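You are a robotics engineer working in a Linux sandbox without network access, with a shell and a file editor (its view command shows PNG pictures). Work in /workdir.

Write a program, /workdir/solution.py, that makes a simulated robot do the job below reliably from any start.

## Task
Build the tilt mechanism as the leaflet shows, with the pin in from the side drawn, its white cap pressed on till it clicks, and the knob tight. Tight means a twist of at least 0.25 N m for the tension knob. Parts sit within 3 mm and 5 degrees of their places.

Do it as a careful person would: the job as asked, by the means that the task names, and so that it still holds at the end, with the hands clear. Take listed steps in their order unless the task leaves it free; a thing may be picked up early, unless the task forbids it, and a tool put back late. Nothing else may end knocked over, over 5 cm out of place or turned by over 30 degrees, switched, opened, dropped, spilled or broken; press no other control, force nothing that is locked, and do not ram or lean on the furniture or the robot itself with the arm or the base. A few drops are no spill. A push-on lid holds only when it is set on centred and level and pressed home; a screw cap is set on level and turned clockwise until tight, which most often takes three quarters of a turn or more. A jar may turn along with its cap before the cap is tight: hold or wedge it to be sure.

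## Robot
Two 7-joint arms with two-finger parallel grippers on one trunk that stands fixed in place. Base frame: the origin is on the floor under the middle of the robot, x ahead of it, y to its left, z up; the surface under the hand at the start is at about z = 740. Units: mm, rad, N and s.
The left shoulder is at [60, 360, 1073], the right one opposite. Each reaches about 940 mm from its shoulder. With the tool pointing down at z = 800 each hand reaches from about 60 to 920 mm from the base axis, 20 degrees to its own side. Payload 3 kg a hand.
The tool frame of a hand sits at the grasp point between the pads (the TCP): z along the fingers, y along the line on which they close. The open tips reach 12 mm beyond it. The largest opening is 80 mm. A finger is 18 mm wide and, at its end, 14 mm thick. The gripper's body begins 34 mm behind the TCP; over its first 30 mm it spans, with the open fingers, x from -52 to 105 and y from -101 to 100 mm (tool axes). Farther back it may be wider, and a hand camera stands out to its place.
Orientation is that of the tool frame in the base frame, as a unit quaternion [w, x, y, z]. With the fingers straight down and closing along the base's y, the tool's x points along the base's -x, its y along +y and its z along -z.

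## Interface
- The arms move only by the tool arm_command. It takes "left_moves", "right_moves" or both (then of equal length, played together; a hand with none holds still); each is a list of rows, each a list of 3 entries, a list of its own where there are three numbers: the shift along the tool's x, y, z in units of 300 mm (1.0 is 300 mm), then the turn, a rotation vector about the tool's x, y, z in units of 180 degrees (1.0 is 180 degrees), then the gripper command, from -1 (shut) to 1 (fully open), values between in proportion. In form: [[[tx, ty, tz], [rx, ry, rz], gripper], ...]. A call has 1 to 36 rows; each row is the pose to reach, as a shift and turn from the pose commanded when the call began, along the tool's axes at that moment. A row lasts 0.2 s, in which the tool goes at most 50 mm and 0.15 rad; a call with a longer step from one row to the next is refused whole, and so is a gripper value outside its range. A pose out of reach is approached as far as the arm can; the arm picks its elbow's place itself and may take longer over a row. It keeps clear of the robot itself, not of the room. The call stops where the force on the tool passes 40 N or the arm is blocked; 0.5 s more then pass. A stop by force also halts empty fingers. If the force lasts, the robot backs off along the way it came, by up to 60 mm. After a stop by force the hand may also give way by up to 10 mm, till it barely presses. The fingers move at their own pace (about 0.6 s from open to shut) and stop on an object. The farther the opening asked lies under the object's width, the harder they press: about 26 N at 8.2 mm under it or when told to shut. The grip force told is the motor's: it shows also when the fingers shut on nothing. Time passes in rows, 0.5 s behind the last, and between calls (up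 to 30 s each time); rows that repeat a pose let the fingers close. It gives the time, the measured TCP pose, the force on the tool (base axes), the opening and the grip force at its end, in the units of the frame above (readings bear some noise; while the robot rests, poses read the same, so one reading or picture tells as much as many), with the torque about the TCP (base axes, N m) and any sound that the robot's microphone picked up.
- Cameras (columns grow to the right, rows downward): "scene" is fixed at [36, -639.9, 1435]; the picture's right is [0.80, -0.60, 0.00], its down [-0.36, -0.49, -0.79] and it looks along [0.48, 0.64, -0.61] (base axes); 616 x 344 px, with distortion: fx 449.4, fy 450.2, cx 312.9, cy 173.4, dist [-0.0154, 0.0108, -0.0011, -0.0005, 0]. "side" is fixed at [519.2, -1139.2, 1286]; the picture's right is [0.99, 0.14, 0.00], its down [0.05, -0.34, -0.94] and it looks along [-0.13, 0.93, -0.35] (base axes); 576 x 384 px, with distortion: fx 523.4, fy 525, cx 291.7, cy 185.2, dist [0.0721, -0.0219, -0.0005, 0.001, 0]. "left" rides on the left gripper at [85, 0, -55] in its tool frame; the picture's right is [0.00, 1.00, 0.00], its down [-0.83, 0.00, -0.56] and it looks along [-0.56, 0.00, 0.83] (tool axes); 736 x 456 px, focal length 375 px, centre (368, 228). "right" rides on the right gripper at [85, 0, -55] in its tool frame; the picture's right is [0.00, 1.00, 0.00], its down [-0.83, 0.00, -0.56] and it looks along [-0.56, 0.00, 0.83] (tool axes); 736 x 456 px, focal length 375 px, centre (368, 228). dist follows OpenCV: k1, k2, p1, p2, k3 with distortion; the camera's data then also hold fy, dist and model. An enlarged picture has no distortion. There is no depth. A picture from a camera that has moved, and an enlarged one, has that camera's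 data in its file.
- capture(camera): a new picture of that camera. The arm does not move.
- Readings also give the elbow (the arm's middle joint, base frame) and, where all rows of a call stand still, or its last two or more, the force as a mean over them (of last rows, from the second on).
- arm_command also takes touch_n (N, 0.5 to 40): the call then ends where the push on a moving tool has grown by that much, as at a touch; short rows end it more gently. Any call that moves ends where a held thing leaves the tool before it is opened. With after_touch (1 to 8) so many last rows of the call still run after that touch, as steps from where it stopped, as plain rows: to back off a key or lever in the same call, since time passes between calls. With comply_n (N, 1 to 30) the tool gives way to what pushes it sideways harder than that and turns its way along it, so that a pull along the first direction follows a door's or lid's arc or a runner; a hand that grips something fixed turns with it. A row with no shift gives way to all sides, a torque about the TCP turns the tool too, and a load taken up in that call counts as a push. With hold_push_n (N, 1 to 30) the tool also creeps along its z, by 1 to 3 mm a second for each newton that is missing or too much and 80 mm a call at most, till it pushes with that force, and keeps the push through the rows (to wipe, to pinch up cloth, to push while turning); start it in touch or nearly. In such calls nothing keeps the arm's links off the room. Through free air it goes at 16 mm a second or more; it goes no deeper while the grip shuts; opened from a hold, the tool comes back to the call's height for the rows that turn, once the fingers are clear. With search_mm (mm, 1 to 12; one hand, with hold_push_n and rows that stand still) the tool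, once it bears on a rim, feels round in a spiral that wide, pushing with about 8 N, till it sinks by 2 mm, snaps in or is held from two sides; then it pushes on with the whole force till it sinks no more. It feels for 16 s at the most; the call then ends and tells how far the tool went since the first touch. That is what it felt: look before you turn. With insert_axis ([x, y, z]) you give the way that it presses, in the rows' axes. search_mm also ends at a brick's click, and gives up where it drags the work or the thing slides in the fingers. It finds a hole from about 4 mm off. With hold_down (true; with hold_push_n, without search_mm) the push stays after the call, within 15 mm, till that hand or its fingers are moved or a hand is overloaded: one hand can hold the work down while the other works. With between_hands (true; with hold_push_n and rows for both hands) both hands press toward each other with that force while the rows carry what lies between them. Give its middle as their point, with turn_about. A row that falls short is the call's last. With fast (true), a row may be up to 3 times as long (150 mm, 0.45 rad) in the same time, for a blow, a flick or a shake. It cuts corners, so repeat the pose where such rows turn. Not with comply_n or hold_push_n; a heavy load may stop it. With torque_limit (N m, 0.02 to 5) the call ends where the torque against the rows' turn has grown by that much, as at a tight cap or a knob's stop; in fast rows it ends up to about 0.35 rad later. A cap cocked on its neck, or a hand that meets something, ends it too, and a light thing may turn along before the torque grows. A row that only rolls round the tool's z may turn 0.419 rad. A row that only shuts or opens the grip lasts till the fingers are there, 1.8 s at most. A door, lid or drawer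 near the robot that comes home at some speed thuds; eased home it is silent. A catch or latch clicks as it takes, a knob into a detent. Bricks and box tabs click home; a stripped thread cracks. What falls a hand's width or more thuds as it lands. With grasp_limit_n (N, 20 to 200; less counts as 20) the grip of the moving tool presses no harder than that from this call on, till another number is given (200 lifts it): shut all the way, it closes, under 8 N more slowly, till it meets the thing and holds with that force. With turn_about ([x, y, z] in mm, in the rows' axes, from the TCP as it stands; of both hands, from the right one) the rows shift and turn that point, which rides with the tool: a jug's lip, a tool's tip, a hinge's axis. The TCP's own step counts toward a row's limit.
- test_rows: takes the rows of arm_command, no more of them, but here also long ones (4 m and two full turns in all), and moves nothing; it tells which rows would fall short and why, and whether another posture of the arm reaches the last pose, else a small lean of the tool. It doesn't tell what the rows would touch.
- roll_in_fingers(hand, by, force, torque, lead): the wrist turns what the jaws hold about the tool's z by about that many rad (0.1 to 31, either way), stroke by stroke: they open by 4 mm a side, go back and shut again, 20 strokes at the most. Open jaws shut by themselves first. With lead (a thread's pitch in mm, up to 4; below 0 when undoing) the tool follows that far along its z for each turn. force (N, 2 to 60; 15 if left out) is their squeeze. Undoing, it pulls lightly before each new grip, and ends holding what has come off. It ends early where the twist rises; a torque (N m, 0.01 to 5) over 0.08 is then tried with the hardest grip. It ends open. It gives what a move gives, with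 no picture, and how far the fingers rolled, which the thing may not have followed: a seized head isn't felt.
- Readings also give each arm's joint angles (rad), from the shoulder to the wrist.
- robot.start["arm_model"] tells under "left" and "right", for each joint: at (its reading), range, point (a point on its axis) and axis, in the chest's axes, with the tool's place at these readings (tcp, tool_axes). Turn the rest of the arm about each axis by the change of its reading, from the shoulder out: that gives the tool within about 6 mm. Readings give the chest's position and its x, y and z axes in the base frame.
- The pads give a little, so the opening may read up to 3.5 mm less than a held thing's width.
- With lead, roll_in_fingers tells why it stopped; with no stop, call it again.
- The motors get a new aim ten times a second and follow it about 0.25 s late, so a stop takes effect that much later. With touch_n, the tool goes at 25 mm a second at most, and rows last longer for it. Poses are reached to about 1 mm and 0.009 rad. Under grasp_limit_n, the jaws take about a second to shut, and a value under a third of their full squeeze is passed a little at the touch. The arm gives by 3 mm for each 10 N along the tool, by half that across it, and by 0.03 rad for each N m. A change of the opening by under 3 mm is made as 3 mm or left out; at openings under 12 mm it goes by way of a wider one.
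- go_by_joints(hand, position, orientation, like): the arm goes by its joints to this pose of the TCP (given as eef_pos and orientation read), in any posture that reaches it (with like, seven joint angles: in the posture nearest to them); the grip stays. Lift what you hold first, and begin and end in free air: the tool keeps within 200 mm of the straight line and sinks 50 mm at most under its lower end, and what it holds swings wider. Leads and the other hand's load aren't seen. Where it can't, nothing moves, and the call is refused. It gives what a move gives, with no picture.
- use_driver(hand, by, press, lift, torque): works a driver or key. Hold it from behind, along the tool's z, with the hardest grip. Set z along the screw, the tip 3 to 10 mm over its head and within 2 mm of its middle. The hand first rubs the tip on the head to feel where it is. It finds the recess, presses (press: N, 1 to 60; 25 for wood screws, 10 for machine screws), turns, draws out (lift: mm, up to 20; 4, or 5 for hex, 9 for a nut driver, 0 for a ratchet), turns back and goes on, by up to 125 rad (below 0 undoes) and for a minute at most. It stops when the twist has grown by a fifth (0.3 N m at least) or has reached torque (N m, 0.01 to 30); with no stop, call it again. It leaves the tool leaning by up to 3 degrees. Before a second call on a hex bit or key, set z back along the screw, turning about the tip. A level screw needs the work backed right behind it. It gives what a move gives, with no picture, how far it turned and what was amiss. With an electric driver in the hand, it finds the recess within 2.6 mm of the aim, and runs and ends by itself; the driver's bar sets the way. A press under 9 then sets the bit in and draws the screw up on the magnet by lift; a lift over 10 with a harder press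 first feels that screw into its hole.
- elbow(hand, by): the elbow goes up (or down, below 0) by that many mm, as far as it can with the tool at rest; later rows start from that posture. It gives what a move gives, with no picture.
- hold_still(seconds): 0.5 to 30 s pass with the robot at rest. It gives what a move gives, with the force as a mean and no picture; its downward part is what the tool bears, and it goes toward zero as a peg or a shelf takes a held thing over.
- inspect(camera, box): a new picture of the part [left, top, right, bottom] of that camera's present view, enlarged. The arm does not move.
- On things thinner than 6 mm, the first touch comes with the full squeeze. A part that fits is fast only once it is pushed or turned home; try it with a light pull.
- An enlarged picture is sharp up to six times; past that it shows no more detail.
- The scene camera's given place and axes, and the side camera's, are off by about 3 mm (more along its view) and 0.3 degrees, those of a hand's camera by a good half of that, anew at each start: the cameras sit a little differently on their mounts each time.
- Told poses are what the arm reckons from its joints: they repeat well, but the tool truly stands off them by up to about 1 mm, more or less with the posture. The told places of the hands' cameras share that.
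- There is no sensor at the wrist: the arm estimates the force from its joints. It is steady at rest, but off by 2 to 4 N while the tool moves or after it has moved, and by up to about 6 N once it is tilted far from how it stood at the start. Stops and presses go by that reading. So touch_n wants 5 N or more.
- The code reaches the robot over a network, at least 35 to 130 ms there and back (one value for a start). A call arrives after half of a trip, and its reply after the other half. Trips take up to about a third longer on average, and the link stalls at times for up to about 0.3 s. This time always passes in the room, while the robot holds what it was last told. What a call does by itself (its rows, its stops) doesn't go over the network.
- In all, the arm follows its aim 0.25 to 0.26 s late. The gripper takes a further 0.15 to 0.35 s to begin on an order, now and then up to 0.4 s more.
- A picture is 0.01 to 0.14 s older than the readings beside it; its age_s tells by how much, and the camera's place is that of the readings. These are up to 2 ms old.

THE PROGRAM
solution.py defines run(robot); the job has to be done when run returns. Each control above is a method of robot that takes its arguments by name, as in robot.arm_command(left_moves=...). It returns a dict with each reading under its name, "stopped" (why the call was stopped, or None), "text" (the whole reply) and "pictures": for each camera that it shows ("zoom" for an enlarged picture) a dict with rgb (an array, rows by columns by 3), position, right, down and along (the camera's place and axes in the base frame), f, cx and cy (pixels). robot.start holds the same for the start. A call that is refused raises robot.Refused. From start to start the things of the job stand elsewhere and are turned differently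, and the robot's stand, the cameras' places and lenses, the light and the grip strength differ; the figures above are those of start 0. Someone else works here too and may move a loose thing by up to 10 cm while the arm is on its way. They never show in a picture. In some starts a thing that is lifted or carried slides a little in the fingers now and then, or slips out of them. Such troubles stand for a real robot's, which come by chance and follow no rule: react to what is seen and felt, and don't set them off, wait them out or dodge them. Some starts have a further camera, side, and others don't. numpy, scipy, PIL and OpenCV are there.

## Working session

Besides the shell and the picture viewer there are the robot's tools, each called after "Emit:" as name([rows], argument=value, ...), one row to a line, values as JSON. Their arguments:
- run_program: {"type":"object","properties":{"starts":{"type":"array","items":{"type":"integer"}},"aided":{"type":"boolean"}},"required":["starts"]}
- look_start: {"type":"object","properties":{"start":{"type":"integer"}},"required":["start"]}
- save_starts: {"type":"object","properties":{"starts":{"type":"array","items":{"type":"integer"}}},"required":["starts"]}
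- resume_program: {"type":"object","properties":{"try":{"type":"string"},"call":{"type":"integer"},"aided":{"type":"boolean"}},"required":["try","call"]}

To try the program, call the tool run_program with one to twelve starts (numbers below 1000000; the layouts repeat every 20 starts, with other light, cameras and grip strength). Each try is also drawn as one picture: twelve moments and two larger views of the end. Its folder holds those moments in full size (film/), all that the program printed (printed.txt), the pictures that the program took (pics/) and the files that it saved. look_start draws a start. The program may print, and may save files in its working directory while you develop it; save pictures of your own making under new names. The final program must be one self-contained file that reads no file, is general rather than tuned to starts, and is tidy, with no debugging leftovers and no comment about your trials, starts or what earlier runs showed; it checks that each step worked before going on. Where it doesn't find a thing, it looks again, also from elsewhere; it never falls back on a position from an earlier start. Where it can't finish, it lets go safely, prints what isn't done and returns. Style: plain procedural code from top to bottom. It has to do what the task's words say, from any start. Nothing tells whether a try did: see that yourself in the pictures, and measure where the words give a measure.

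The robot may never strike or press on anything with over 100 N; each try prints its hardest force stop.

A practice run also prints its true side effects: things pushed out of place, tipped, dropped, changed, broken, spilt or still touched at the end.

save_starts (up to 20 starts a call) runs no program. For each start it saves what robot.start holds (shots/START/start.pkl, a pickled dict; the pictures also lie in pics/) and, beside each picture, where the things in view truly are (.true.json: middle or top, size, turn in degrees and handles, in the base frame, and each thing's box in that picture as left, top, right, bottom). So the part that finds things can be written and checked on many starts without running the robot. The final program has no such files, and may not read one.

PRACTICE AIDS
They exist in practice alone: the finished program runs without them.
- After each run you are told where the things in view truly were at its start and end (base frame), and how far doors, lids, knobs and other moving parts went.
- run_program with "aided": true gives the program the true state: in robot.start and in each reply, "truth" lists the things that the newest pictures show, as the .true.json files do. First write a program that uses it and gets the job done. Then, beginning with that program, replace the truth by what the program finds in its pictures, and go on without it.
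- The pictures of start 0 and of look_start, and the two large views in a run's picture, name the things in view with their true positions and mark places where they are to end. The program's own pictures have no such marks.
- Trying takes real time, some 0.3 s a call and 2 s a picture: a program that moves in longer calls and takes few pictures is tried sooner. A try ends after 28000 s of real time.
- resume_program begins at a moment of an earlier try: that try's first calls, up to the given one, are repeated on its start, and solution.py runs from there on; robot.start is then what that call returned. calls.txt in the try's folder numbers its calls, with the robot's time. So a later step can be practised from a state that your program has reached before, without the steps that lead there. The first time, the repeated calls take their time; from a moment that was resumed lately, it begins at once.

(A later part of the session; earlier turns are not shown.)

```bash
cd /workdir && cat p4_find.py
```

```text
# ---------------------------------------------------------------- finding things on the table

CELL, CORNER, CELLS = 3.0, np.array([150.0, -650.0]), (334, 467)     # a grid over the table, x by y
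VIEWPOINTS = [(620, 190, 0.4), (450, 190, 0.4), (690, 230, 0.2), (540, 320, 0.4), (380, 290, 0.4), (680, 130, 0.4),
              (530, 130, 0.2)]                                       # x, y to the hand's own side, tilt
LABEL = {colour: number for number, colour in enumerate(COLOURS)}


def sure(name):
    """The share of edges that makes a match; more for the plain cap, once its cradle may be empty."""
    return 0.72 if name == "cap" and name in state.cradles else 0.55


def rays_through(view, pixels):
    return np.insert((pixels - view["centre"]) / view["f"], 2, 1, axis=-1) @ view["T"][:3, :3].T


def colour_map(view, grey):
    """The label of the nearest colour for each pixel, given the table's grey.
    It is -1 where the hand hides the table, or where that is seen at too flat an angle."""
    r, g, b = np.moveaxis(np.log((view["soft"] + 4) / (grey + 4)), 2, 0)
    tone = np.stack([r - g, b - g, (r + g + b) / 3], 2)
    labels = np.argmin([length((tone - colour) / (1, 1, 5)) for colour in COLOURS.values()], 0).astype(np.float32)
    rays = rays_through(view, np.indices(view["size"]).T)
    labels[silhouette(view, view["hand"], 10) | (rays[..., 2] > -0.33 * length(rays))] = -1
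    return labels


def footprint(view, colour, heights, under=()):
    """Over the grid: 1 where the view shows the colour at all of these heights, -1 where not, and 0 where it can't tell
    or shows a colour that the thing may lie under."""
    lens, layers = np.r_[np.c_[np.eye(2) * view["f"], view["centre"]], [[0, 0, 1]]], []
    for z in heights:
        cell_to_point = [[0, CELL, CORNER[0]], [CELL, 0, CORNER[1]], [0, 0, TABLE + z], [0, 0, 1]]
        seen = cv2.warpPerspective(view["labels"], lens @ view["back"][:3] @ cell_to_point, CELLS[::-1], borderValue=-1,
                                   flags=cv2.INTER_NEAREST | cv2.WARP_INVERSE_MAP)
        layers.append(np.where(seen == LABEL[colour], 1, np.isin(seen, [-1, *map(LABEL.get, under)]) - 1))
    return np.min(layers, 0).astype(np.float32)


def stencil(outline, yaw, half):
    """An outline, turned by yaw and filled in, on a square of the grid with so many cells to each side."""
    line = (np.array(outline) @ flat(0, 0, 0, yaw)[:2, :2].T / CELL + half)[:, ::-1]
    return cv2.fillPoly(np.zeros((2 * half + 1,) * 2, np.float32), [np.round(line * 16).astype(np.int32)], 1, shift=4)


def note_leaflet(view):
    """Place the leaflet, ahead of the robot: it leans back from the line that has the most white behind it
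    and the least before and beside it."""
    state.white += footprint(view, "white", [0]) > 0
    sheet, round_it, yaws = rectangle(0, 60, -212, 212), rectangle(-45, 60, -250, 250), np.arange(-0.5, 0.5, 0.03)
    kernels = [2 * stencil(sheet, yaw, 90) - stencil(round_it, yaw, 90) for yaw in yaws]
    scores = np.array([cv2.filter2D(np.minimum(state.white, 2), -1, kernel) for kernel in kernels])
    scores[..., np.abs(CORNER[1] + CELL * np.arange(CELLS[1])) > 260] = 0
    k, *cell = np.unravel_index(scores.argmax(), scores.shape)
    face = [(0.68 * z, y, z) for z in range(0, 270, 12) for y in range(-228, 229, 12)]
    state.leaflet = apply(flat(*(CORNER + CELL * np.array(cell)), TABLE, yaws[k]), face)


def blank_leaflet(view):
    """Take the leaflet with its drawings out of a view's labels."""
    points = state.leaflet[apply(view["back"], state.leaflet)[:, 2] > 60]
    if len(points):
        cv2.fillConvexPoly(view["labels"], cv2.convexHull(project(view, points).astype(np.int32)), -1)


def is_laden(name):
    """Whether this is the plate, looked for while other parts stand on it and hide much of it."""
    return name == "plate" and state.built and not state.places["plate"]


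def sightings(view, name):
    """Rough poses, each after its score, at which the view shows the colour and the outline of a thing."""
    sign = LOOKS[name]
    under, least = (("red", "blue", "gold"), 0.7) if is_laden(name) else ((), sign.least)
    cells = cv2.GaussianBlur(footprint(view, sign.colour, sign.heights, under), (0, 0), 0.7)
    half = int(length(sign.outline).max() / CELL) + 5
    marked = np.argwhere(cells > 0.5)
    if len(marked) < 10:
        return []
    low, high = np.maximum(marked.min(0) - half, 0), marked.max(0) + half
    yaws, scores, found = np.linspace(0, PI, sign.yaws, endpoint=False), [], []
    for yaw in yaws:
        body = stencil(sign.outline, yaw, half)
        core, rim = cv2.erode(body, None), cv2.dilate(body, None, iterations=2) - body
        scores.append(cv2.filter2D(cells[low[0]:high[0], low[1]:high[1]], -1, core / core.sum() - rim / rim.sum(),
                                   borderType=cv2.BORDER_CONSTANT))
    best = np.max(scores, 0)
    while len(found) < 3 and best.max() > least:
        i, j = np.unravel_index(best.argmax(), best.shape)
        T = flat(*(CORNER + CELL * (low + (i, j))), 0, yaws[np.argmax([score[i, j] for score in scores])])
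        found.append((best[i, j], at_height(T, ground(T[None, :3, 3], but=name)[0]) @ inv(sign.middle)))
        cv2.circle(best, (int(j), int(i)), half, 0, -1)
    return found


def ground(points, but=None):
    """The heights under points of the table, or of the mat, the plate or a cradle's board, but for one of these."""
    slabs = [("mat", MAT_SHAPE, at_height(T, TABLE)) for T in state.places["mat"]]
    slabs += [("plate", SHAPES["plate"], T) for T in state.places["plate"]]
    slabs += [(name, CRADLES[name], T) for name, T in state.cradles.items()]
    heights = np.full(len(points), TABLE)
    for name, (body, *_), T in slabs:
        over = inside([body], apply(inv(T), points) * (1, 1, 0) + (0, 0, body["heights"][1] - 1)) & (name != but)
        heights[over] = np.maximum(heights[over], T[2, 3] + body["heights"][1])
    return heights


def depth(points):
    """How far the deepest of the points lies under the ground."""
    return (ground(points) - points[:, 2]).max()


def resting(name, T):
    """The pose of a part, moved down or up till the part stands on the ground."""
    return shifted(T, (0, 0, depth(cloud(SHAPES[name], T))))


def left_lying(name, T):
    """The pose in which a part comes to stand when it is let go nearly upright; a pin sinks onto its tip."""
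    return resting(name, level(T) @ pose(turn=(0, PIN_SLOPE * (name == "pin"), 0)))


def laid_pin(view, T):
    """The pose of a pin with head and tip on the ground that a view shows where it would show a pin at pose T."""
    eye, ends = view["T"][:3, 3], apply(T, [(0, 0, 0), (70, 0, 0)])
    head, tip = eye + (ends - eye) * ((ground(ends) + (9, 4) - eye[2]) / (ends[:, 2] - eye[2]))[:, None]
    x, y, z = tip - head
    return flat(*head, np.arctan2(y, x)) @ pose(turn=(0, -z / 70, 0))


def settled(name, T):
    """A measured pose, made level where it nearly is; a pin or cap gets its z as near to up as it can be."""
    if name in CRADLES:
        T = level(T) @ pose(turn=(0, np.arctan2(-T[2, 0], length(T[:2, 0])), 0))
    return level(T) if T[2, 2] > np.cos(0.04) else T


def middle_of(name, T):
    return apply(T, MIDDLES[name])[:2]


def known_at(name, T, within):
    """The known places of parts that have their middle near this one's; the plate counts apart, as it bears others."""
    return [place for kind in SHAPES if (kind == "plate") == (name == "plate") for place in state.places[kind]
            if length(middle_of(kind, place) - middle_of(name, T)) < within]


def covered(name, T):
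    """Whether the middle of a part, other than the plate, lies within the outline of a known thing of another kind."""
    known = [(kind, place) for kind in SHAPES if kind not in CRADLES for place in state.places[kind]]
    at = middle_of(name, T)
    return any(cv2.pointPolygonTest(LOOKS[kind].outline.astype(np.float32),
                                    tuple(apply(inv(level(place) @ LOOKS[kind].middle), (*at, 0))[:2]), False) > 0
               for kind, place in (*known, *state.cradles.items()) if name not in (kind, "plate"))


def plate():
    return state.places["plate"][0]


def scenery():
    """The name and pose of each part that is known to be on the table or on the plate."""
    built = [(name, T @ seat) for T in state.places["plate"] for name, seat in state.built]
    return [(name, T) for name in SHAPES for T in state.places[name]] + built


def things(but=None):
    """The shape and pose of each known part and cradle, but for the part at one place and the cradle under it."""
    cradles = [(CRADLES[name], T) for name, T in state.cradles.items() if but is None or apart(T, but) > 8]
    return cradles + [(SHAPES[name], T) for name, T in scenery() if T is not but]


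def holder(name):
    """The hand that holds such a part, or None."""
    return next((hand for hand, held in state.held.items() if held.name == name), None)


def loose(name):
    """How many parts of a kind should be lying about."""
    return 1 + (name == "stop") - bool(holder(name)) - [kind for kind, _ in state.built].count(name)


def missing():
    return [name for name in SHAPES if len(state.places[name]) < loose(name)]


def shape_of(hand, name):
    """The shape of a part. A laden plate has all that is built on it, and a rubber stop goes oval in the grip."""
    if is_laden(name):
        return [body for kind, seat in [(name, np.eye(4)), *state.built] for body in placed(SHAPES[kind], seat)]
    if name != "stop" or holder(name) != hand:
        return SHAPES[name]
    turn = pose(turn=six(state.held[hand].pose)[3:])
    return placed(SHAPES[name], inv(turn) @ np.diag([1.005, (opening(hand) + 1) / PARTS[name].width, 1, 1]) @ turn)


def refit_pin(view, T, share, guess, others):
    """Bright steel shows faintly, so let the ground fix the height of a pin that lies on it.
    Any two lines look like its shaft, so its head has to match as well."""
    shape = SHAPES["pin"]
    sunk = depth(cloud(shape, T))
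    if sunk > -8:
        laid = [fit([view], shape, laid_pin(view, rough), [3, 3, 0.1, 0, 0.002, 0.05], others) for rough in (T, guess)]
        T, share = max([(T, share - (sunk > 3))] + [(at, part + 0.1) for at, part, _ in laid], key=lambda m: m[1])
    _, head_share, count = fit([view], shape[:1], T, np.zeros(6), others, 1)
    return T, min(share, head_share + 0.15) if count > 60 else share


def see(hand, name, guess, shift=1.5, tilt=0.004, spin=0.02, starts=(np.eye(4),), reach=4.0):
    """The pose of a part in a close view, and how well it matches. Each start is a pose from the guess."""
    shape, slack = shape_of(hand, name), [shift, shift, min(shift, 1.5), tilt, tilt, spin]
    if tilt > 0.04 or guess[2, 2] < np.cos(0.04):
        slack = [shift] * 3 + [max(tilt, 0.05)] * 3
    if name in CRADLES:
        slack[3] = 0
    elif name in ("stop", "cup", "cover"):
        slack[5] = 0
    elif name in ("spring", "knob") and len(starts) > 1:
        slack[5] = yaw_of(LOOKS[name].alike[1]) / 2
    points = np.concatenate([cloud(shape, guess @ start)[::3] for start in starts])
    view = look(hand, np.concatenate([points + side * (reach + 2) for side in np.r_[np.eye(3), -np.eye(3)]]))
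    view["hand"] = view["hand"][:1 if holder(name) == hand else 2]
    others = [(thing, T) for thing, T in things() + in_hand(OTHER[hand])
              if thing is not SHAPES[name] and length((T - guess)[:3, 3]) < 150]
    matches = [fit([view], shape, guess @ start, slack, others, reach) for start in starts]
    T, share, _ = max(matches, key=lambda match: match[1] ** 3 * match[2])
    return refit_pin(view, T, share, guess @ starts[0], others) if name == "pin" and not holder(name) else (T, share)


def in_sight(view, point):
    """The pixel (row, column) at which a view shows a point, or None."""
    pixel = np.round(project(view, point)).astype(int)
    return tuple(pixel[::-1]) if ((pixel >= 0) & (pixel < view["size"])).all() else None


def is_match(view, name, T, share):
    """Whether a fit shows the part, and not merely an empty cradle or the edges of something else."""
    pixel = in_sight(view, apply(T, HUBS[name]))
    return share > sure(name) and (name not in CRADLES or pixel and view["labels"][pixel] not in (-1, LABEL["wood"]))


def patches(view, name):
    """Points on the table behind the largest patches of a part's colour that nothing known accounts for."""
    if name in CRADLES:
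        pale = view["soft"].min(2)
        mask = (pale > 1.12 * cv2.medianBlur(pale.astype(np.uint8), 41)) & (view["labels"] != LABEL["green"])
        known = [(SHAPES[kind][kind == "plate":], T) for kind, T in scenery()]
    else:
        mask = view["labels"] == LABEL[LOOKS[name].colour]
        known = [(SHAPES[kind], T) for kind, T in scenery() if LOOKS[kind].colour == LOOKS[name].colour]
    mask = np.uint8(mask & (view["labels"] >= 0) & ~silhouette(view, known, 4))
    mask = cv2.morphologyEx(cv2.morphologyEx(mask, cv2.MORPH_OPEN, None), cv2.MORPH_CLOSE, None, iterations=2)
    _, _, stats, pixels = cv2.connectedComponentsWithStats(mask)
    rays = rays_through(view, pixels)
    depths = (TABLE - view["T"][2, 3]) / rays[:, 2]
    areas = stats[:, cv2.CC_STAT_AREA] * (depths / view["f"]) ** 2 / np.sort(np.ptp(BOUNDS[name], axis=1))[1:].prod()
    points = view["T"][:3, 3] + depths[:, None] * rays
    on_table = (np.abs(points[:, :2] - state.places["mat"][0][:2, 3] - (20, 0)) < (270, 610)).all(1)
    likely = on_table & (depths > 0) & (areas > 0.12) & (areas < 3)
    return points[likely][np.argsort(-areas[likely])][:4]


def tumbles(name, point, ray):
    """Poses in which a part may lie, on the ground or on other things, along a ray that rises from a point."""
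    near = [(shape, inv(T)) for shape, T in things() if length(T[:3, 3] - point) < 150]
    for pitch, yaw in product(PITCHES[name], np.arange(24) * PI / 12):
        spin = flat(0, 0, 0, 4.6 * yaw * (name in ("spring", "knob")))
        T = flat(*point, yaw) @ pose(turn=(0, pitch, 0)) @ spin @ pose(-MIDDLES[name])
        outline = cloud(SHAPES[name], T)[::4]
        ups = np.arange(TABLE - outline[:, 2].min(), 130, 3)
        points = (outline + ups[:, None, None] * ray).reshape(-1, 3)
        free = (ground(points) - points[:, 2]).reshape(len(ups), -1).max(1) < 1
        for shape, back in near:
            free &= inside(shape, apply(back, points)).reshape(len(ups), -1).mean(1) <= 0.05
        lowest = ups[free & ~np.r_[False, free[:-1]]]
        yield from (shifted(T, up * ray) for up in {*lowest[:1], *lowest[-1:]})


def hanging(name, point, ray):
    """Poses in which a round part may hang askew on the bolt, if a ray that rises from a point passes there."""
    tops = [apply(T, (BOLT_X, 0, BOLT_TOP - 13)) for T in state.places["plate"] if name in ROUND]
    return [flat(*top, yaw) @ pose((13 * tilt, 0, 0), (0, tilt, 0)) @ pose(-MIDDLES[name])
            for top, yaw, tilt in product(tops, YAWS, (0.4, 0.8)) if length(point + (top - point)[2] * ray - top) < 40]


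def covering(view, name, point, ray):
    """Poses along a ray that rises from a point, turned any way, whose silhouettes best cover the part's colour."""
    weights = np.where(view["labels"] == LABEL[LOOKS[name].colour], 1.0, -1.0 * (view["labels"] >= 0))[::3, ::3]
    bodies = [cloud([body], pose(-MIDDLES[name])) for body in SHAPES[name]]
    random = np.random.default_rng(0)

    def scored(T):
        mask = np.zeros(weights.shape, np.uint8)
        for points in bodies:
            cv2.fillConvexPoly(mask, cv2.convexHull(np.int32(project(view, apply(T, points)) * 16 / 3)), 1, shift=4)
        return weights[mask > 0].sum(), T
    best = [scored(pose(point + random.uniform(15, 110) * ray, turn)) for turn in Rotation.random(3000, 0).as_rotvec()]
    for count, tries, spread in ((500, 8, 10), (150, 25, 6), (50, 60, 3), (24, 80, 1.5)):
        best = sorted(best, key=lambda entry: -entry[0])[:count]
        for k in list(range(count)) * tries:
            step = random.normal(size=7) * spread
            other = scored(shifted(best[k][1], step[:3] + 2 * step[3] * ray) @ pose(turn=step[4:] / 60))
            best[k] = max(best[k], other, key=lambda entry: entry[0])
    return [T @ pose(-MIDDLES[name]) for _, T in best]


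def is_borne(name, T):
    """Whether a part at a pose lies on the ground or on something known."""
    points = cloud(SHAPES[name], T)[::3]
    return -10 < depth(points) < 15 or any(inside(shape, apply(inv(at), points - (0, 0, by))).any()
                                           for shape, at in things() for by in range(0, 12, 3))


def mirrored(view, name, T):
    """Poses from T in which an end of a round part shows the same, though the part is tilted the other way."""
    ends = [(np.array([0, 0, z]), apply(inv(T), view["T"][:3, 3]) - (0, 0, z)) for z in BOUNDS[name][2]]
    return [pose(end, PI * unit(sight)) @ pose(-end) for end, sight in ends if name in ROUND]


def shows_whole(view, name, T):
    """Whether a view shows the whole of a part at a pose, and a good share of it in the part's colour."""
    mask = silhouette(view, [(SHAPES[name], T)], 1)
    return mask[1:-1, 1:-1].sum() == mask.sum() < 4 * np.sum(view["labels"][mask] == LABEL[LOOKS[name].colour])


def notice_fallen(hand, view, name):
    """Look for a missing part in any pose."""
    for point in patches(view, name):
        ray = (view["T"][:3, 3] - point) / (view["T"][2, 3] - point[2])
        rough = covering(view, name, point, ray) if name == "housing" else tumbles(name, point, ray)
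        starts = [shifted(T, -point) for T in (*rough, *hanging(name, point, ray))]
        T, share = see(hand, name, pose(point), 15, 0.2, starts=starts, reach=8)
        if name == "pin" and 0.35 < share < 0.8:
            slides = [pose((x, 0, 0)) @ turn for x in range(-27, 28, 9) for turn in LOOKS[name].alike]
            T, share = see(hand, name, T, 15, 0.2, starts=slides, reach=8)
        if share > sure(name) - 0.15 and is_borne(name, T):
            sunk = depth(cloud(SHAPES[name], T))
            T = shifted(T, sunk * ray * (sunk > -5))
            T, share = see(hand, name, T, 2, 0.1, starts=LOOKS[name].alike + mirrored(view, name, T))
            T, doubt = settled(name, T), 0.2 if name == "housing" else 0.05
            plausible = name in ("housing", *CRADLES) or shows_whole(view, name, T)
            if plausible and not known_at(name, T, 8) and is_match(view, name, T, share - doubt):
                return state.places[name].append(T)


def notice(hand, early=False):
    """Enter in state.places what a whole view shows of loose parts where they were not known to be.
    Early views also place the leaflet; later ones also serve to look for parts that have fallen."""
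    view = look(hand)
    view["labels"] = colour_map(view, state.grey.setdefault(hand, np.median(view["soft"].reshape(-1, 3), 0)))
    if early:
        note_leaflet(view)
    blank_leaflet(view)
    for score, T in sightings(view, "mat"):
        if score > state.mat_score:
            state.mat_score, state.places["mat"] = score, [T]
    seen = [(score, name, guess) for name in SHAPES if loose(name) for score, guess in sightings(view, name)]
    confirmed = [T for _, name, guess in seen for T in known_at(name, guess, 12)]
    for _, name, guess in sorted(seen, key=lambda s: -s[0] - length(LOOKS[s[1]].outline).max() / 20):
        if known_at(name, guess, 12) or covered(name, guess):
            continue
        T, share = see(hand, name, guess, 3, spin=0.08, starts=LOOKS[name].alike + UPSIDE_DOWN.get(name, []), reach=6)
        if not is_match(view, name, T, share) or known_at(name, T, 12):
            continue
        known, T = state.places[name], settled(name, T)
        stale = [k for k, old in enumerate(known) if not any(old is place for place in confirmed)]
        if len(known) < loose(name):
            known.append(T)
        elif stale:
            known[min(stale, key=lambda k: length(known[k][:2, 3] - T[:2, 3]))] = T
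        else:
            continue
        confirmed.append(T)
        if name in CRADLES and (name not in state.cradles or apart(T, state.cradles[name]) > 25):
            state.cradles[name] = at_height(T, TABLE - LOOKS[name].middle[2, 3])
    if not early and state.places["mat"]:
        for name in missing():
            notice_fallen(hand, view, name)


def survey(at_least=0):
    """Look over the table from one viewpoint after another till every loose part is found."""
    for number, (x, y, tilt) in enumerate(VIEWPOINTS):
        if not missing() and state.places["mat"] and number >= at_least:
            return
        for hand in SIDE:
            if SIDE[hand] * tool(hand)[1, 3] < 50 and state.places["mat"]:
                rest(hand)
        move({hand: at_height(tool(hand), max(tool(hand)[2, 3], 1060)) for hand in SIDE})
        move({hand: down((x, SIDE[hand] * y, 1060), 0, tilt) for hand in SIDE})
        for hand in SIDE:
            if state.cameras[hand].share < 0.65 and hand not in state.held:
                calibrate(hand)
            notice(hand, number < at_least)


def locate(name):
    """The known places of a kind of part, looked for afresh if there are none."""
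    if not state.places[name]:
        survey()
    if not state.places[name] or not state.places["mat"]:
        raise Setback(f"the {name} is nowhere to be seen")
    return state.places[name]


def check_plate(hand):
    """Measure where the plate is; where it has gone from its place, look for it and tell so."""
    T, share = see(hand, "plate", plate(), spin=0.012)
    if share < sure("plate"):
        T, share = see(hand, "plate", plate(), 5, spin=0.06, reach=12)
    if share < sure("plate"):
        state.places["plate"] = []
        notice(hand)
        raise Setback("the plate is not where it was")
    state.places["plate"] = [level(T)]


def check_grip(hand):
    """Measure how the held part sits in the fingers. Tells whether it could be made out."""
    held = state.held[hand]
    guess = tool(hand) @ held.pose
    T, share = see(hand, held.name, guess, tilt=0.03)
    if share < sure(held.name) + 0.1 or apart(T, guess) > 4:
        slides = [inv(held.pose) @ pose((x, 0, z), (0, pitch, 0)) @ held.pose
                  for x in (0, -6, 6) for z in (0, 7, 14) for pitch in (0, -0.15, 0.15, -0.3, 0.3)]
        T, share = see(hand, held.name, see(hand, held.name, guess, 4, 0.1, starts=slides, reach=7)[0], tilt=0.03)
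    seen = share > sure(held.name) - 0.05
    if seen:
        held.pose = inv(tool(hand)) @ T
    return seen
```

```bash
cd /workdir && sed -n 300,405p p5_job.py
```

```text
    set_jaws(hand, width + TIGHT_ROOM)
    set_jaws(hand, 0, 20)
    if not -5 < opening(hand) - width < min(9, width / 2):
        set_jaws(hand, width + room)
        raise Setback(f"the fingers missed the {name}")
    if PARTS[name].force > 20:
        set_jaws(hand, 0, PARTS[name].force)
    state.tried.pop()
    taken = inv(tool(hand)) @ T
    lean = np.eye(4) if plan.last_tilt is None else pose(turn=six(down((0, 0, 0), 0, plan.last_tilt) @ taken)[3:])
    state.held[hand] = SimpleNamespace(name=name, width=width, pose=taken, taken=taken, source=T, lean=lean,
                                       ready=plan.ready)
    forget(name, plan.place)
    if apart(T, target) > 90:
        rise(hand, tool(hand)[2, 3] + 20)
    return hand


def let_go(hand):
    """Open the jaws and go straight up. Tells where the part was left."""
    held = state.held.pop(hand)
    T = tool(hand) @ held.pose
    set_jaws(hand, opening(hand) + JAW_ROOM - 2)
    go(hand, shifted(tool(hand), (0, 0, 55)), 6, 20)
    return T


def tool_over(hand, place):
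    """The tool pose that brings the held part to a place, or as near to it as the ground lets the hand come."""
    return off_ground(place @ inv(state.held[hand].pose), grasp_boxes(state.held[hand].width))


def back_off(hand, why):
    """Lift a part that won't go down, look at what is there, and give up this try."""
    go(hand, shifted(tool(hand), (0, 0, 60)), 6, 20)
    notice(hand)
    raise Setback(why)


def set_down(hand, place):
    """Carry the held part to a place, lower it till it or the hand is down, and let it go."""
    held = state.held[hand]
    approach(hand, tool_over(hand, place))
    seen = check_grip(hand)
    goal = tool_over(hand, shifted(place, (0, 0, -1.5)))
    if seen:
        creep(hand, at_height(goal, max(tool(hand)[2, 3], goal[2, 3] + 10)), 6)
    move({hand: goal}, 2.5, touch_n=8)
    if seen and tool(hand)[2, 3] > goal[2, 3] + 7:
        back_off(hand, f"something is in the way of the {held.name}")
    state.places[held.name].append(left_lying(held.name, let_go(hand)))


def put_aside(hand, cost_from=lambda place: 0):
    """Set the held part down on the best of the nearest free places, or else where it came from."""
    held, points, options = state.held[hand], obstacles(), []
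    for place in free_places(held.name, held.lean):
        cost = easiest(hand, [tool_over(hand, place)], grasp_boxes(held.width), points)[0]
        later = cost_from(left_lying(held.name, place)) if cost < 5 and apart(place, held.source) > 30 else np.inf
        if later < DETOUR - 1:
            options.append((cost + later, place))
        if len(options) == 12:
            break
    set_down(hand, min(options, key=lambda option: option[0], default=(0, held.source))[1])


def fetch(name, target, grips=None, hands=SIDE):
    """Get a part in hand for the target, if need be by way of a place from which it can be taken so."""
    grips = grips or PARTS[name].grips
    for _ in range(5):
        hand = holder(name) or pick_up(name, target, grips, hands)
        if state.held[hand].ready:
            return hand
        least = min(arrival(name, None, target, grips, hands), 2 * DETOUR)
        put_aside(hand, lambda place: plan_grasp(name, place, target, grips, hands).cost - least)
    raise Setback(f"the {name} can't be taken so that it reaches its place")


# ---------------------------------------------------------------- the steps of the leaflet

NUDGES = [(0, 0), (0, 0), (1, 0), (-1, 0), (0, 1), (0, -1)]      # mm off the aim, try after try


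def place_plate():
    """Stand the plate so that the left hand reaches the pin's side and the right hand the cap's."""
    if not holder("plate") and apart(locate("plate")[0], work_place()) < 12:
        return
    place = work_place()
    hand = fetch("plate", place)
    set_down(hand, place)
    check_plate(hand)
    if apart(plate(), place) > 20:
        raise Setback("the plate does not stand where it should")


def short_of(name, seat, by):
    """The pose of a part that has this far to go to its seat."""
    return plate() @ seat @ pose((-by, 0, 0) if name in CRADLES else (0, 0, by))


def still_to_go(name, seat, T):
    """How far a part at pose T has to go to its seat, and how far it is off the line that leads there."""
    x, y, z = (inv(plate() @ seat) @ T)[:3, 3]
    return (-x, np.hypot(y, z)) if name in CRADLES else (z, np.hypot(x, y))
```

```bash
cd /workdir && cat p1_geom.py
```

```text
import re
from contextlib import suppress
from itertools import product
from types import SimpleNamespace

import cv2
import numpy as np
from scipy.spatial import cKDTree
from scipy.spatial.transform import Rotation

PI = np.pi
YAWS = np.array([0, 1, -1, 2, -2, 3, -3, 4, -4, 5, -5, 6]) * PI / 6     # all round, the least turn first


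# ---------------------------------------------------------------- poses (4 x 4, mm and rad)

def pose(at=(0, 0, 0), turn=(0, 0, 0)):
    T = np.eye(4)
    T[:3, :3] = cv2.Rodrigues(np.array(turn, float))[0]
    T[:3, 3] = at
    return T


def flat(x, y, z, yaw=0.0):
    return pose((x, y, z), (0, 0, yaw))


def inv(T):
    return np.linalg.inv(T)


def apply(T, points):
    return np.asarray(points, float) @ T[:3, :3].T + T[:3, 3]


def six(T):
    """Shift and rotation vector of a pose."""
    return np.r_[T[:3, 3], Rotation.from_matrix(T[:3, :3]).as_rotvec()]


def yaw_of(T):
    return np.arctan2(T[1, 0], T[0, 0])


def level(T):
    return flat(*T[:3, 3], yaw_of(T))


def shifted(T, by):
    return pose(by) @ T


def at_height(T, z):
    return shifted(T, (0, 0, z - T[2, 3]))


def down(at, yaw=0.0, tilt=0.0):
    """A tool pose with the fingers down and the camera looking toward yaw; tilt raises the camera."""
    return flat(*at, yaw) @ pose(turn=(0, tilt, 0)) @ pose(turn=(0, PI, 0))


def apart(A, B):
    """How far two poses are apart, in mm, with a radian counted as 80."""
    return length(six(inv(A) @ B) * (1, 1, 1, 80, 80, 80))


def wrap(angle):
    return (angle + PI) % (2 * PI) - PI


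def length(v):
    return np.linalg.norm(v, axis=-1)


def unit(v):
    return v / np.maximum(length(v), 1e-9)[..., None]


# ---------------------------------------------------------------- shapes

def circle(r, gap=1.5):
    a = np.linspace(0, 2 * PI, max(16, int(2 * PI * r / gap)), endpoint=False)
    return r * np.c_[np.cos(a), np.sin(a)]


def rectangle(x0, x1, y0, y1):
    return [(x0, y0), (x1, y0), (x1, y1), (x0, y1)]


def rounded(corners, r):
    """A polygon with its corners rounded off."""
    corners, out = np.array(corners, float), []
    for a, b, c in zip(np.roll(corners, 1, 0), corners, np.roll(corners, -1, 0)):
        u, v = (a - b) / length(a - b), (c - b) / length(c - b)
        cut = r / np.tan(np.arccos(u @ v) / 2)
        out += [b + cut * ((1 - t) ** 2 * u + t ** 2 * v) for t in np.linspace(0, 1, 7)]
    return np.array(out)


def trace(line, z, gap):
    """Evenly spaced points, each with its direction, along a closed line at height z."""
    line = np.r_[line, line[:1]]
    run = np.r_[0, np.cumsum(length(np.diff(line, axis=0)))]
    s = np.linspace(0, run[-1], max(16, int(run[-1] / gap)), endpoint=False) + gap / 2
    a, b = (np.c_[np.interp(t, run, line[:, 0]), np.interp(t, run, line[:, 1]), t * 0 + z] for t in (s, s + 0.01))
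    return np.c_[a, unit(b - a)]


def solid(section, heights, edges, at):
    """A body for hiding tests: its section as a bitmap of 8 cells to the mm, a little shrunk."""
    low = section.min(0) - 1
    cells = np.zeros(((section.max(0) + 1 - low) * 8).astype(int)[::-1], np.uint8)
    cv2.fillPoly(cells, [np.round((section - low) * 8 * 16).astype(np.int32)], 1, shift=4)
    return dict(cells=cv2.erode(cells, np.ones((5, 5))), low=low, heights=heights, section=section,
                edges=np.concatenate(edges), at=at, back=inv(at))


def prism(outline, z0, z1, at=np.eye(4), gap=2.0, holes=(), scales=(1, 1)):
    outline = np.array(outline, float)
    edges = [trace(line * scale, z, gap) for line in (outline, *holes) for z, scale in zip((z0, z1), scales)]
    if len(outline) <= 8:
        edges += [[[x, y, z, 0, 0, 1]] for x, y in outline for z in np.arange(z0 + gap / 2, z1, gap)]
    return solid(outline * min(scales), (z0, z1), edges, at)


def lathe(profile, at=np.eye(4), gap=1.5):
    """A turned body; the profile (radius, height) runs counterclockwise from its underside."""
    profile = np.array(profile, float)
    edges = [trace(circle(r, 0.3), z, gap) for r, z in profile if r > 0]
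    body = solid(profile, None, edges, at)
    if profile[0, 0] == 0:
        body = solid(np.r_[profile, profile[::-1] * (-1, 1)], None, edges, at)
    return dict(body, profile=profile, gap=gap)


def coil(radius, wire, turns, heights):
    """A spring, whose wire is at these heights after these turns; a thin tube stands in for hiding tests."""
    t = np.arange(0, turns[-1], 0.02)
    line = np.c_[radius * np.cos(2 * PI * t), radius * np.sin(2 * PI * t), np.interp(t, turns, heights)]
    rows = np.c_[line, unit(np.gradient(line, axis=0))]
    tube = rectangle(radius - wire / 2, radius + wire / 2, heights[0], heights[-1] - 1)
    return dict(solid(np.array(tube), None, [rows], np.eye(4)), wire=wire)


def outline_rows(body, eye):
    """The points and directions of a body's edges, and of the lines where it curves out of the eye's sight."""
    rows, side, away = [body["edges"]], np.arctan2(eye[1], eye[0]), length(eye[:2])
    if body["heights"]:
        return rows[0]
    if "wire" in body:      # its two flanks, drawn toward the eye and so out of the tube that stands in for it
        line, along = np.hsplit(rows[0], 2)
        flanks = [line + sign * body["wire"] * unit(np.cross(along, eye - line)) for sign in (1, -1)]
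        return np.concatenate([np.c_[flank + 3.5 * unit(eye - flank), along] for flank in flanks])
    for (r0, z0), (r1, z1) in zip(body["profile"], body["profile"][1:]):
        if z1 - z0 < 2 or min(r0, r1) == 0:
            continue
        cosine = (r0 + (r1 - r0) / (z1 - z0) * (eye[2] - z0)) / max(away, 1e-6)
        if abs(cosine) < 1:
            t = np.arange(body["gap"] / 2, z1 - z0, body["gap"])[:, None] / (z1 - z0)
            for a in (side + np.arccos(cosine), side - np.arccos(cosine)):
                p, q = (np.array([r * np.cos(a), r * np.sin(a), z]) for r, z in ((r0, z0), (r1, z1)))
                rows.append(np.c_[p + t * (q - p), np.tile(unit(q - p), (len(t), 1))])
    return np.concatenate(rows)


def placed(shape, T):
    return [dict(body, at=T @ body["at"], back=body["back"] @ inv(T)) for body in shape]


def cloud(shape, T):
    return np.concatenate([apply(T @ body["at"], body["edges"][::2, :3]) for body in shape])


def inside(shape, points):
    """Which of the points, given in the shape's frame, lie within it."""
    hit = np.zeros(len(points), bool)
    for body in shape:
        p = apply(body["back"], points)
        if body["heights"]:
            near = np.flatnonzero((p[:, 2] > body["heights"][0] + 0.15) & (p[:, 2] < body["heights"][1] - 0.15))
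            q = p[near, :2]
        else:
            near, q = np.arange(len(p)), np.c_[np.hypot(p[:, 0], p[:, 1]), p[:, 2]]
        q = (q - body["low"]) * 8 + 0.5
        rows, cols = body["cells"].shape
        ok = (q[:, 0] > 0) & (q[:, 1] > 0) & (q[:, 0] < cols) & (q[:, 1] < rows)
        hit[near[ok]] |= body["cells"][q[ok, 1].astype(int), q[ok, 0].astype(int)] > 0
    return hit


# ---------------------------------------------------------------- fitting a shape to pictures

def project(view, points):
    p = apply(view["back"], points)
    return p[..., :2] / np.maximum(p[..., 2:], 1.0) * view["f"] + view["centre"]


def make_view(picture, shift=(0, 0, 0)):
    """A picture with its camera's pose, moved by shift."""
    T = np.eye(4)
    T[:3, :3] = Rotation.from_matrix(np.array([picture[k] for k in ("right", "down", "along")]).T).as_matrix()
    T[:3, 3] = np.add(picture["position"], shift)
    rgb = np.asarray(picture["rgb"], np.float32)
    return dict(T=T, back=inv(T), f=picture["f"], centre=np.array([picture["cx"], picture["cy"]]) - 0.5,
                size=np.array(rgb.shape[1::-1]), soft=cv2.GaussianBlur(rgb, (0, 0), 0.8), hand=[])


def silhouette(view, things, margin):
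    """The pixels of a view that these shapes, each with its pose, cover, and so many pixels round them."""
    mask = np.zeros(view["size"][::-1], np.uint8)
    for shape, T in things:
        for body in shape:
            line = cv2.convexHull(project(view, cloud([body], T)).astype(np.int32))
            if body["heights"] and np.ptp(body["heights"]) < 4:
                face = np.insert(body["section"], 2, body["heights"][1], axis=1)
                line = project(view, apply(T @ body["at"], face)).astype(np.int32)
            cv2.polylines(cv2.fillPoly(mask, [line], 1), [line], True, 1, 2 * margin)
    return mask > 0


def visible_edges(view, shape, T, others=()):
    """The edge points of a shape at pose T that the view shows, in the shape's frame."""
    eye, rows = apply(inv(T), view["T"][:3, 3]), []
    for body in shape:
        e = outline_rows(body, apply(body["back"], eye))
        rows.append(np.c_[apply(body["at"], e[:, :3]), e[:, 3:] @ body["at"][:3, :3].T])
    rows = np.concatenate(rows)
    uv = project(view, apply(T, rows[:, :3]))
    rows = rows[((uv > 3) & (uv < view["size"] - 4)).all(1)]
    ray = unit(eye - rows[:, :3])
    seen = np.abs((ray * rows[:, 3:]).sum(1)) < 0.97
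    steps = np.r_[0.5, 1:40:1.2, 40:150:2.5]
    for thing, at in [(shape, T), *others]:
        k = np.flatnonzero(seen)
        path = rows[k, None, :3] + steps[:, None] * ray[k, None]
        seen[k] = ~inside(thing, apply(inv(at) @ T, path.reshape(-1, 3))).reshape(len(k), len(steps)).any(1)
    for thing, at in view["hand"]:
        k = np.flatnonzero(seen)
        path = eye - np.minimum(np.arange(56, 220, 2.0), length(eye - rows[k, :3])[:, None])[..., None] * ray[k, None]
        seen[k] = ~inside(thing, apply(inv(at) @ T, path.reshape(-1, 3))).reshape(path.shape[:2]).any(1)
    return rows[seen]


def measure_edges(view, rows, T, reach):
    """For each edge point: how the pose moves it across the edge; the offsets (mm) and weights of the strongest edges
    that the picture has within reach of it; how sharp those can be; and how many edge points fall on the same spot."""
    points = apply(T, rows[:, :3])
    uv = project(view, points)
    along = unit(project(view, apply(T, rows[:, :3] + 0.1 * rows[:, 3:])) - uv)
    across = along[:, ::-1] * (1, -1)
    scale = view["f"] / apply(view["back"], points)[:, 2]
    moves = [project(view, apply(T @ pose(d[:3], d[3:]), rows[:, :3])) - uv for d in np.eye(6) * 1e-3]
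    slope = np.stack([(m * across).sum(1) for m in moves], 1) * 1e3 / scale[:, None]
    s = np.arange(-int(reach * np.median(scale)) - 4, int(reach * np.median(scale)) + 5)
    line = uv[:, None] + s[:, None] * across[:, None]
    tone = sum(cv2.remap(view["soft"], (line + t * along[:, None]).astype(np.float32), None, cv2.INTER_LINEAR,
                         borderMode=cv2.BORDER_REPLICATE) for t in (-3, -1.5, 0, 1.5, 3)) / 5
    step = length(tone[:, 2:] - tone[:, :-2])
    a, b, c = step[:, :-2], step[:, 1:-1], step[:, 2:]
    contrast = b / (tone[:, 2:-2].mean(2) + 30)
    peak = np.where((b >= a) & (b > c), contrast, 0)
    best = np.argsort(-peak, 1)[:, :5]
    offset = s[2:-2] + 0.5 * (c - a) / np.maximum(2 * b - a - c, 1e-6)
    offset, peak = np.take_along_axis(offset, best, 1), np.take_along_axis(peak, best, 1)
    noise = np.clip(3 * np.median(contrast), 0.03, 0.1)
    weight = peak ** 4 / (peak ** 4 + noise ** 4) * np.sqrt(peak / np.maximum(peak[:, :1], 1e-6))
    crowd = cKDTree(uv).query_ball_point(uv, 0.8 * scale, return_length=True)
    return slope, np.where(peak > 0, offset, 0) / scale[:, None], weight, np.maximum(0.1, 0.6 / scale), crowd


def fit(views, shape, guess, slack, others=(), reach=4.0):
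    """The pose near the guess that lays the shape's edges on those of the views, the share of its edge points
    found there, and their number. slack: how far the guess may be off, along and about the shape's axes."""
    T, slack = guess, np.maximum(slack, 1e-5)
    for stage, span in enumerate((reach, max(reach / 2.5, 1.2), 1.0)):
        found = [(view, visible_edges(view, shape, T, others)) for view in views]
        found = [measure_edges(view, rows, T, span) for view, rows in found if len(rows) > 10]
        if not found:
            return guess, 0.0, 0
        slope, offset, weight, sharp, crowd = (np.concatenate(x) for x in zip(*found))
        off = six(inv(guess) @ T)
        spread = np.minimum(slack, span / 2 / np.maximum(np.abs(slope).max(0), 1e-6))
        tries = np.random.default_rng(stage).normal(size=(12 if stage == 0 else 3, 6)) * spread
        tries[0] = 0
        for blur in np.r_[np.geomspace(span / 3, 0.08, 12), 0, 0, 0]:
            width = np.maximum(blur, sharp)[:, None]
            miss = offset - (tries @ slope.T)[..., None]
            match = weight * np.exp(-0.5 * (miss / width) ** 2)
            pull = match / (match.sum(2, keepdims=True) + 0.1) / (4 * width ** 2)
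            normal = np.einsum("kn,ni,nj->kij", pull.sum(2), slope, slope, optimize=True) + np.diag(slack ** -2.0)
            push = (pull * miss).sum(2) @ slope - (off + tries) / slack ** 2
            tries = tries + 1.3 * np.linalg.solve(normal, push[..., None])[..., 0]
        best = np.argmax(np.log(match.sum(2) + 0.1).sum(1) / 4 - 0.5 * (((off + tries) / slack) ** 2).sum(1))
        T = T @ pose(tries[best, :3], tries[best, 3:])
    hits = ((np.abs(miss[best]) < 2.5 * width) & (weight > 0.3)).any(1)
    return T, float(np.average(hits, weights=1 / crowd) * min(1, len(hits) / 50)), len(hits)
```

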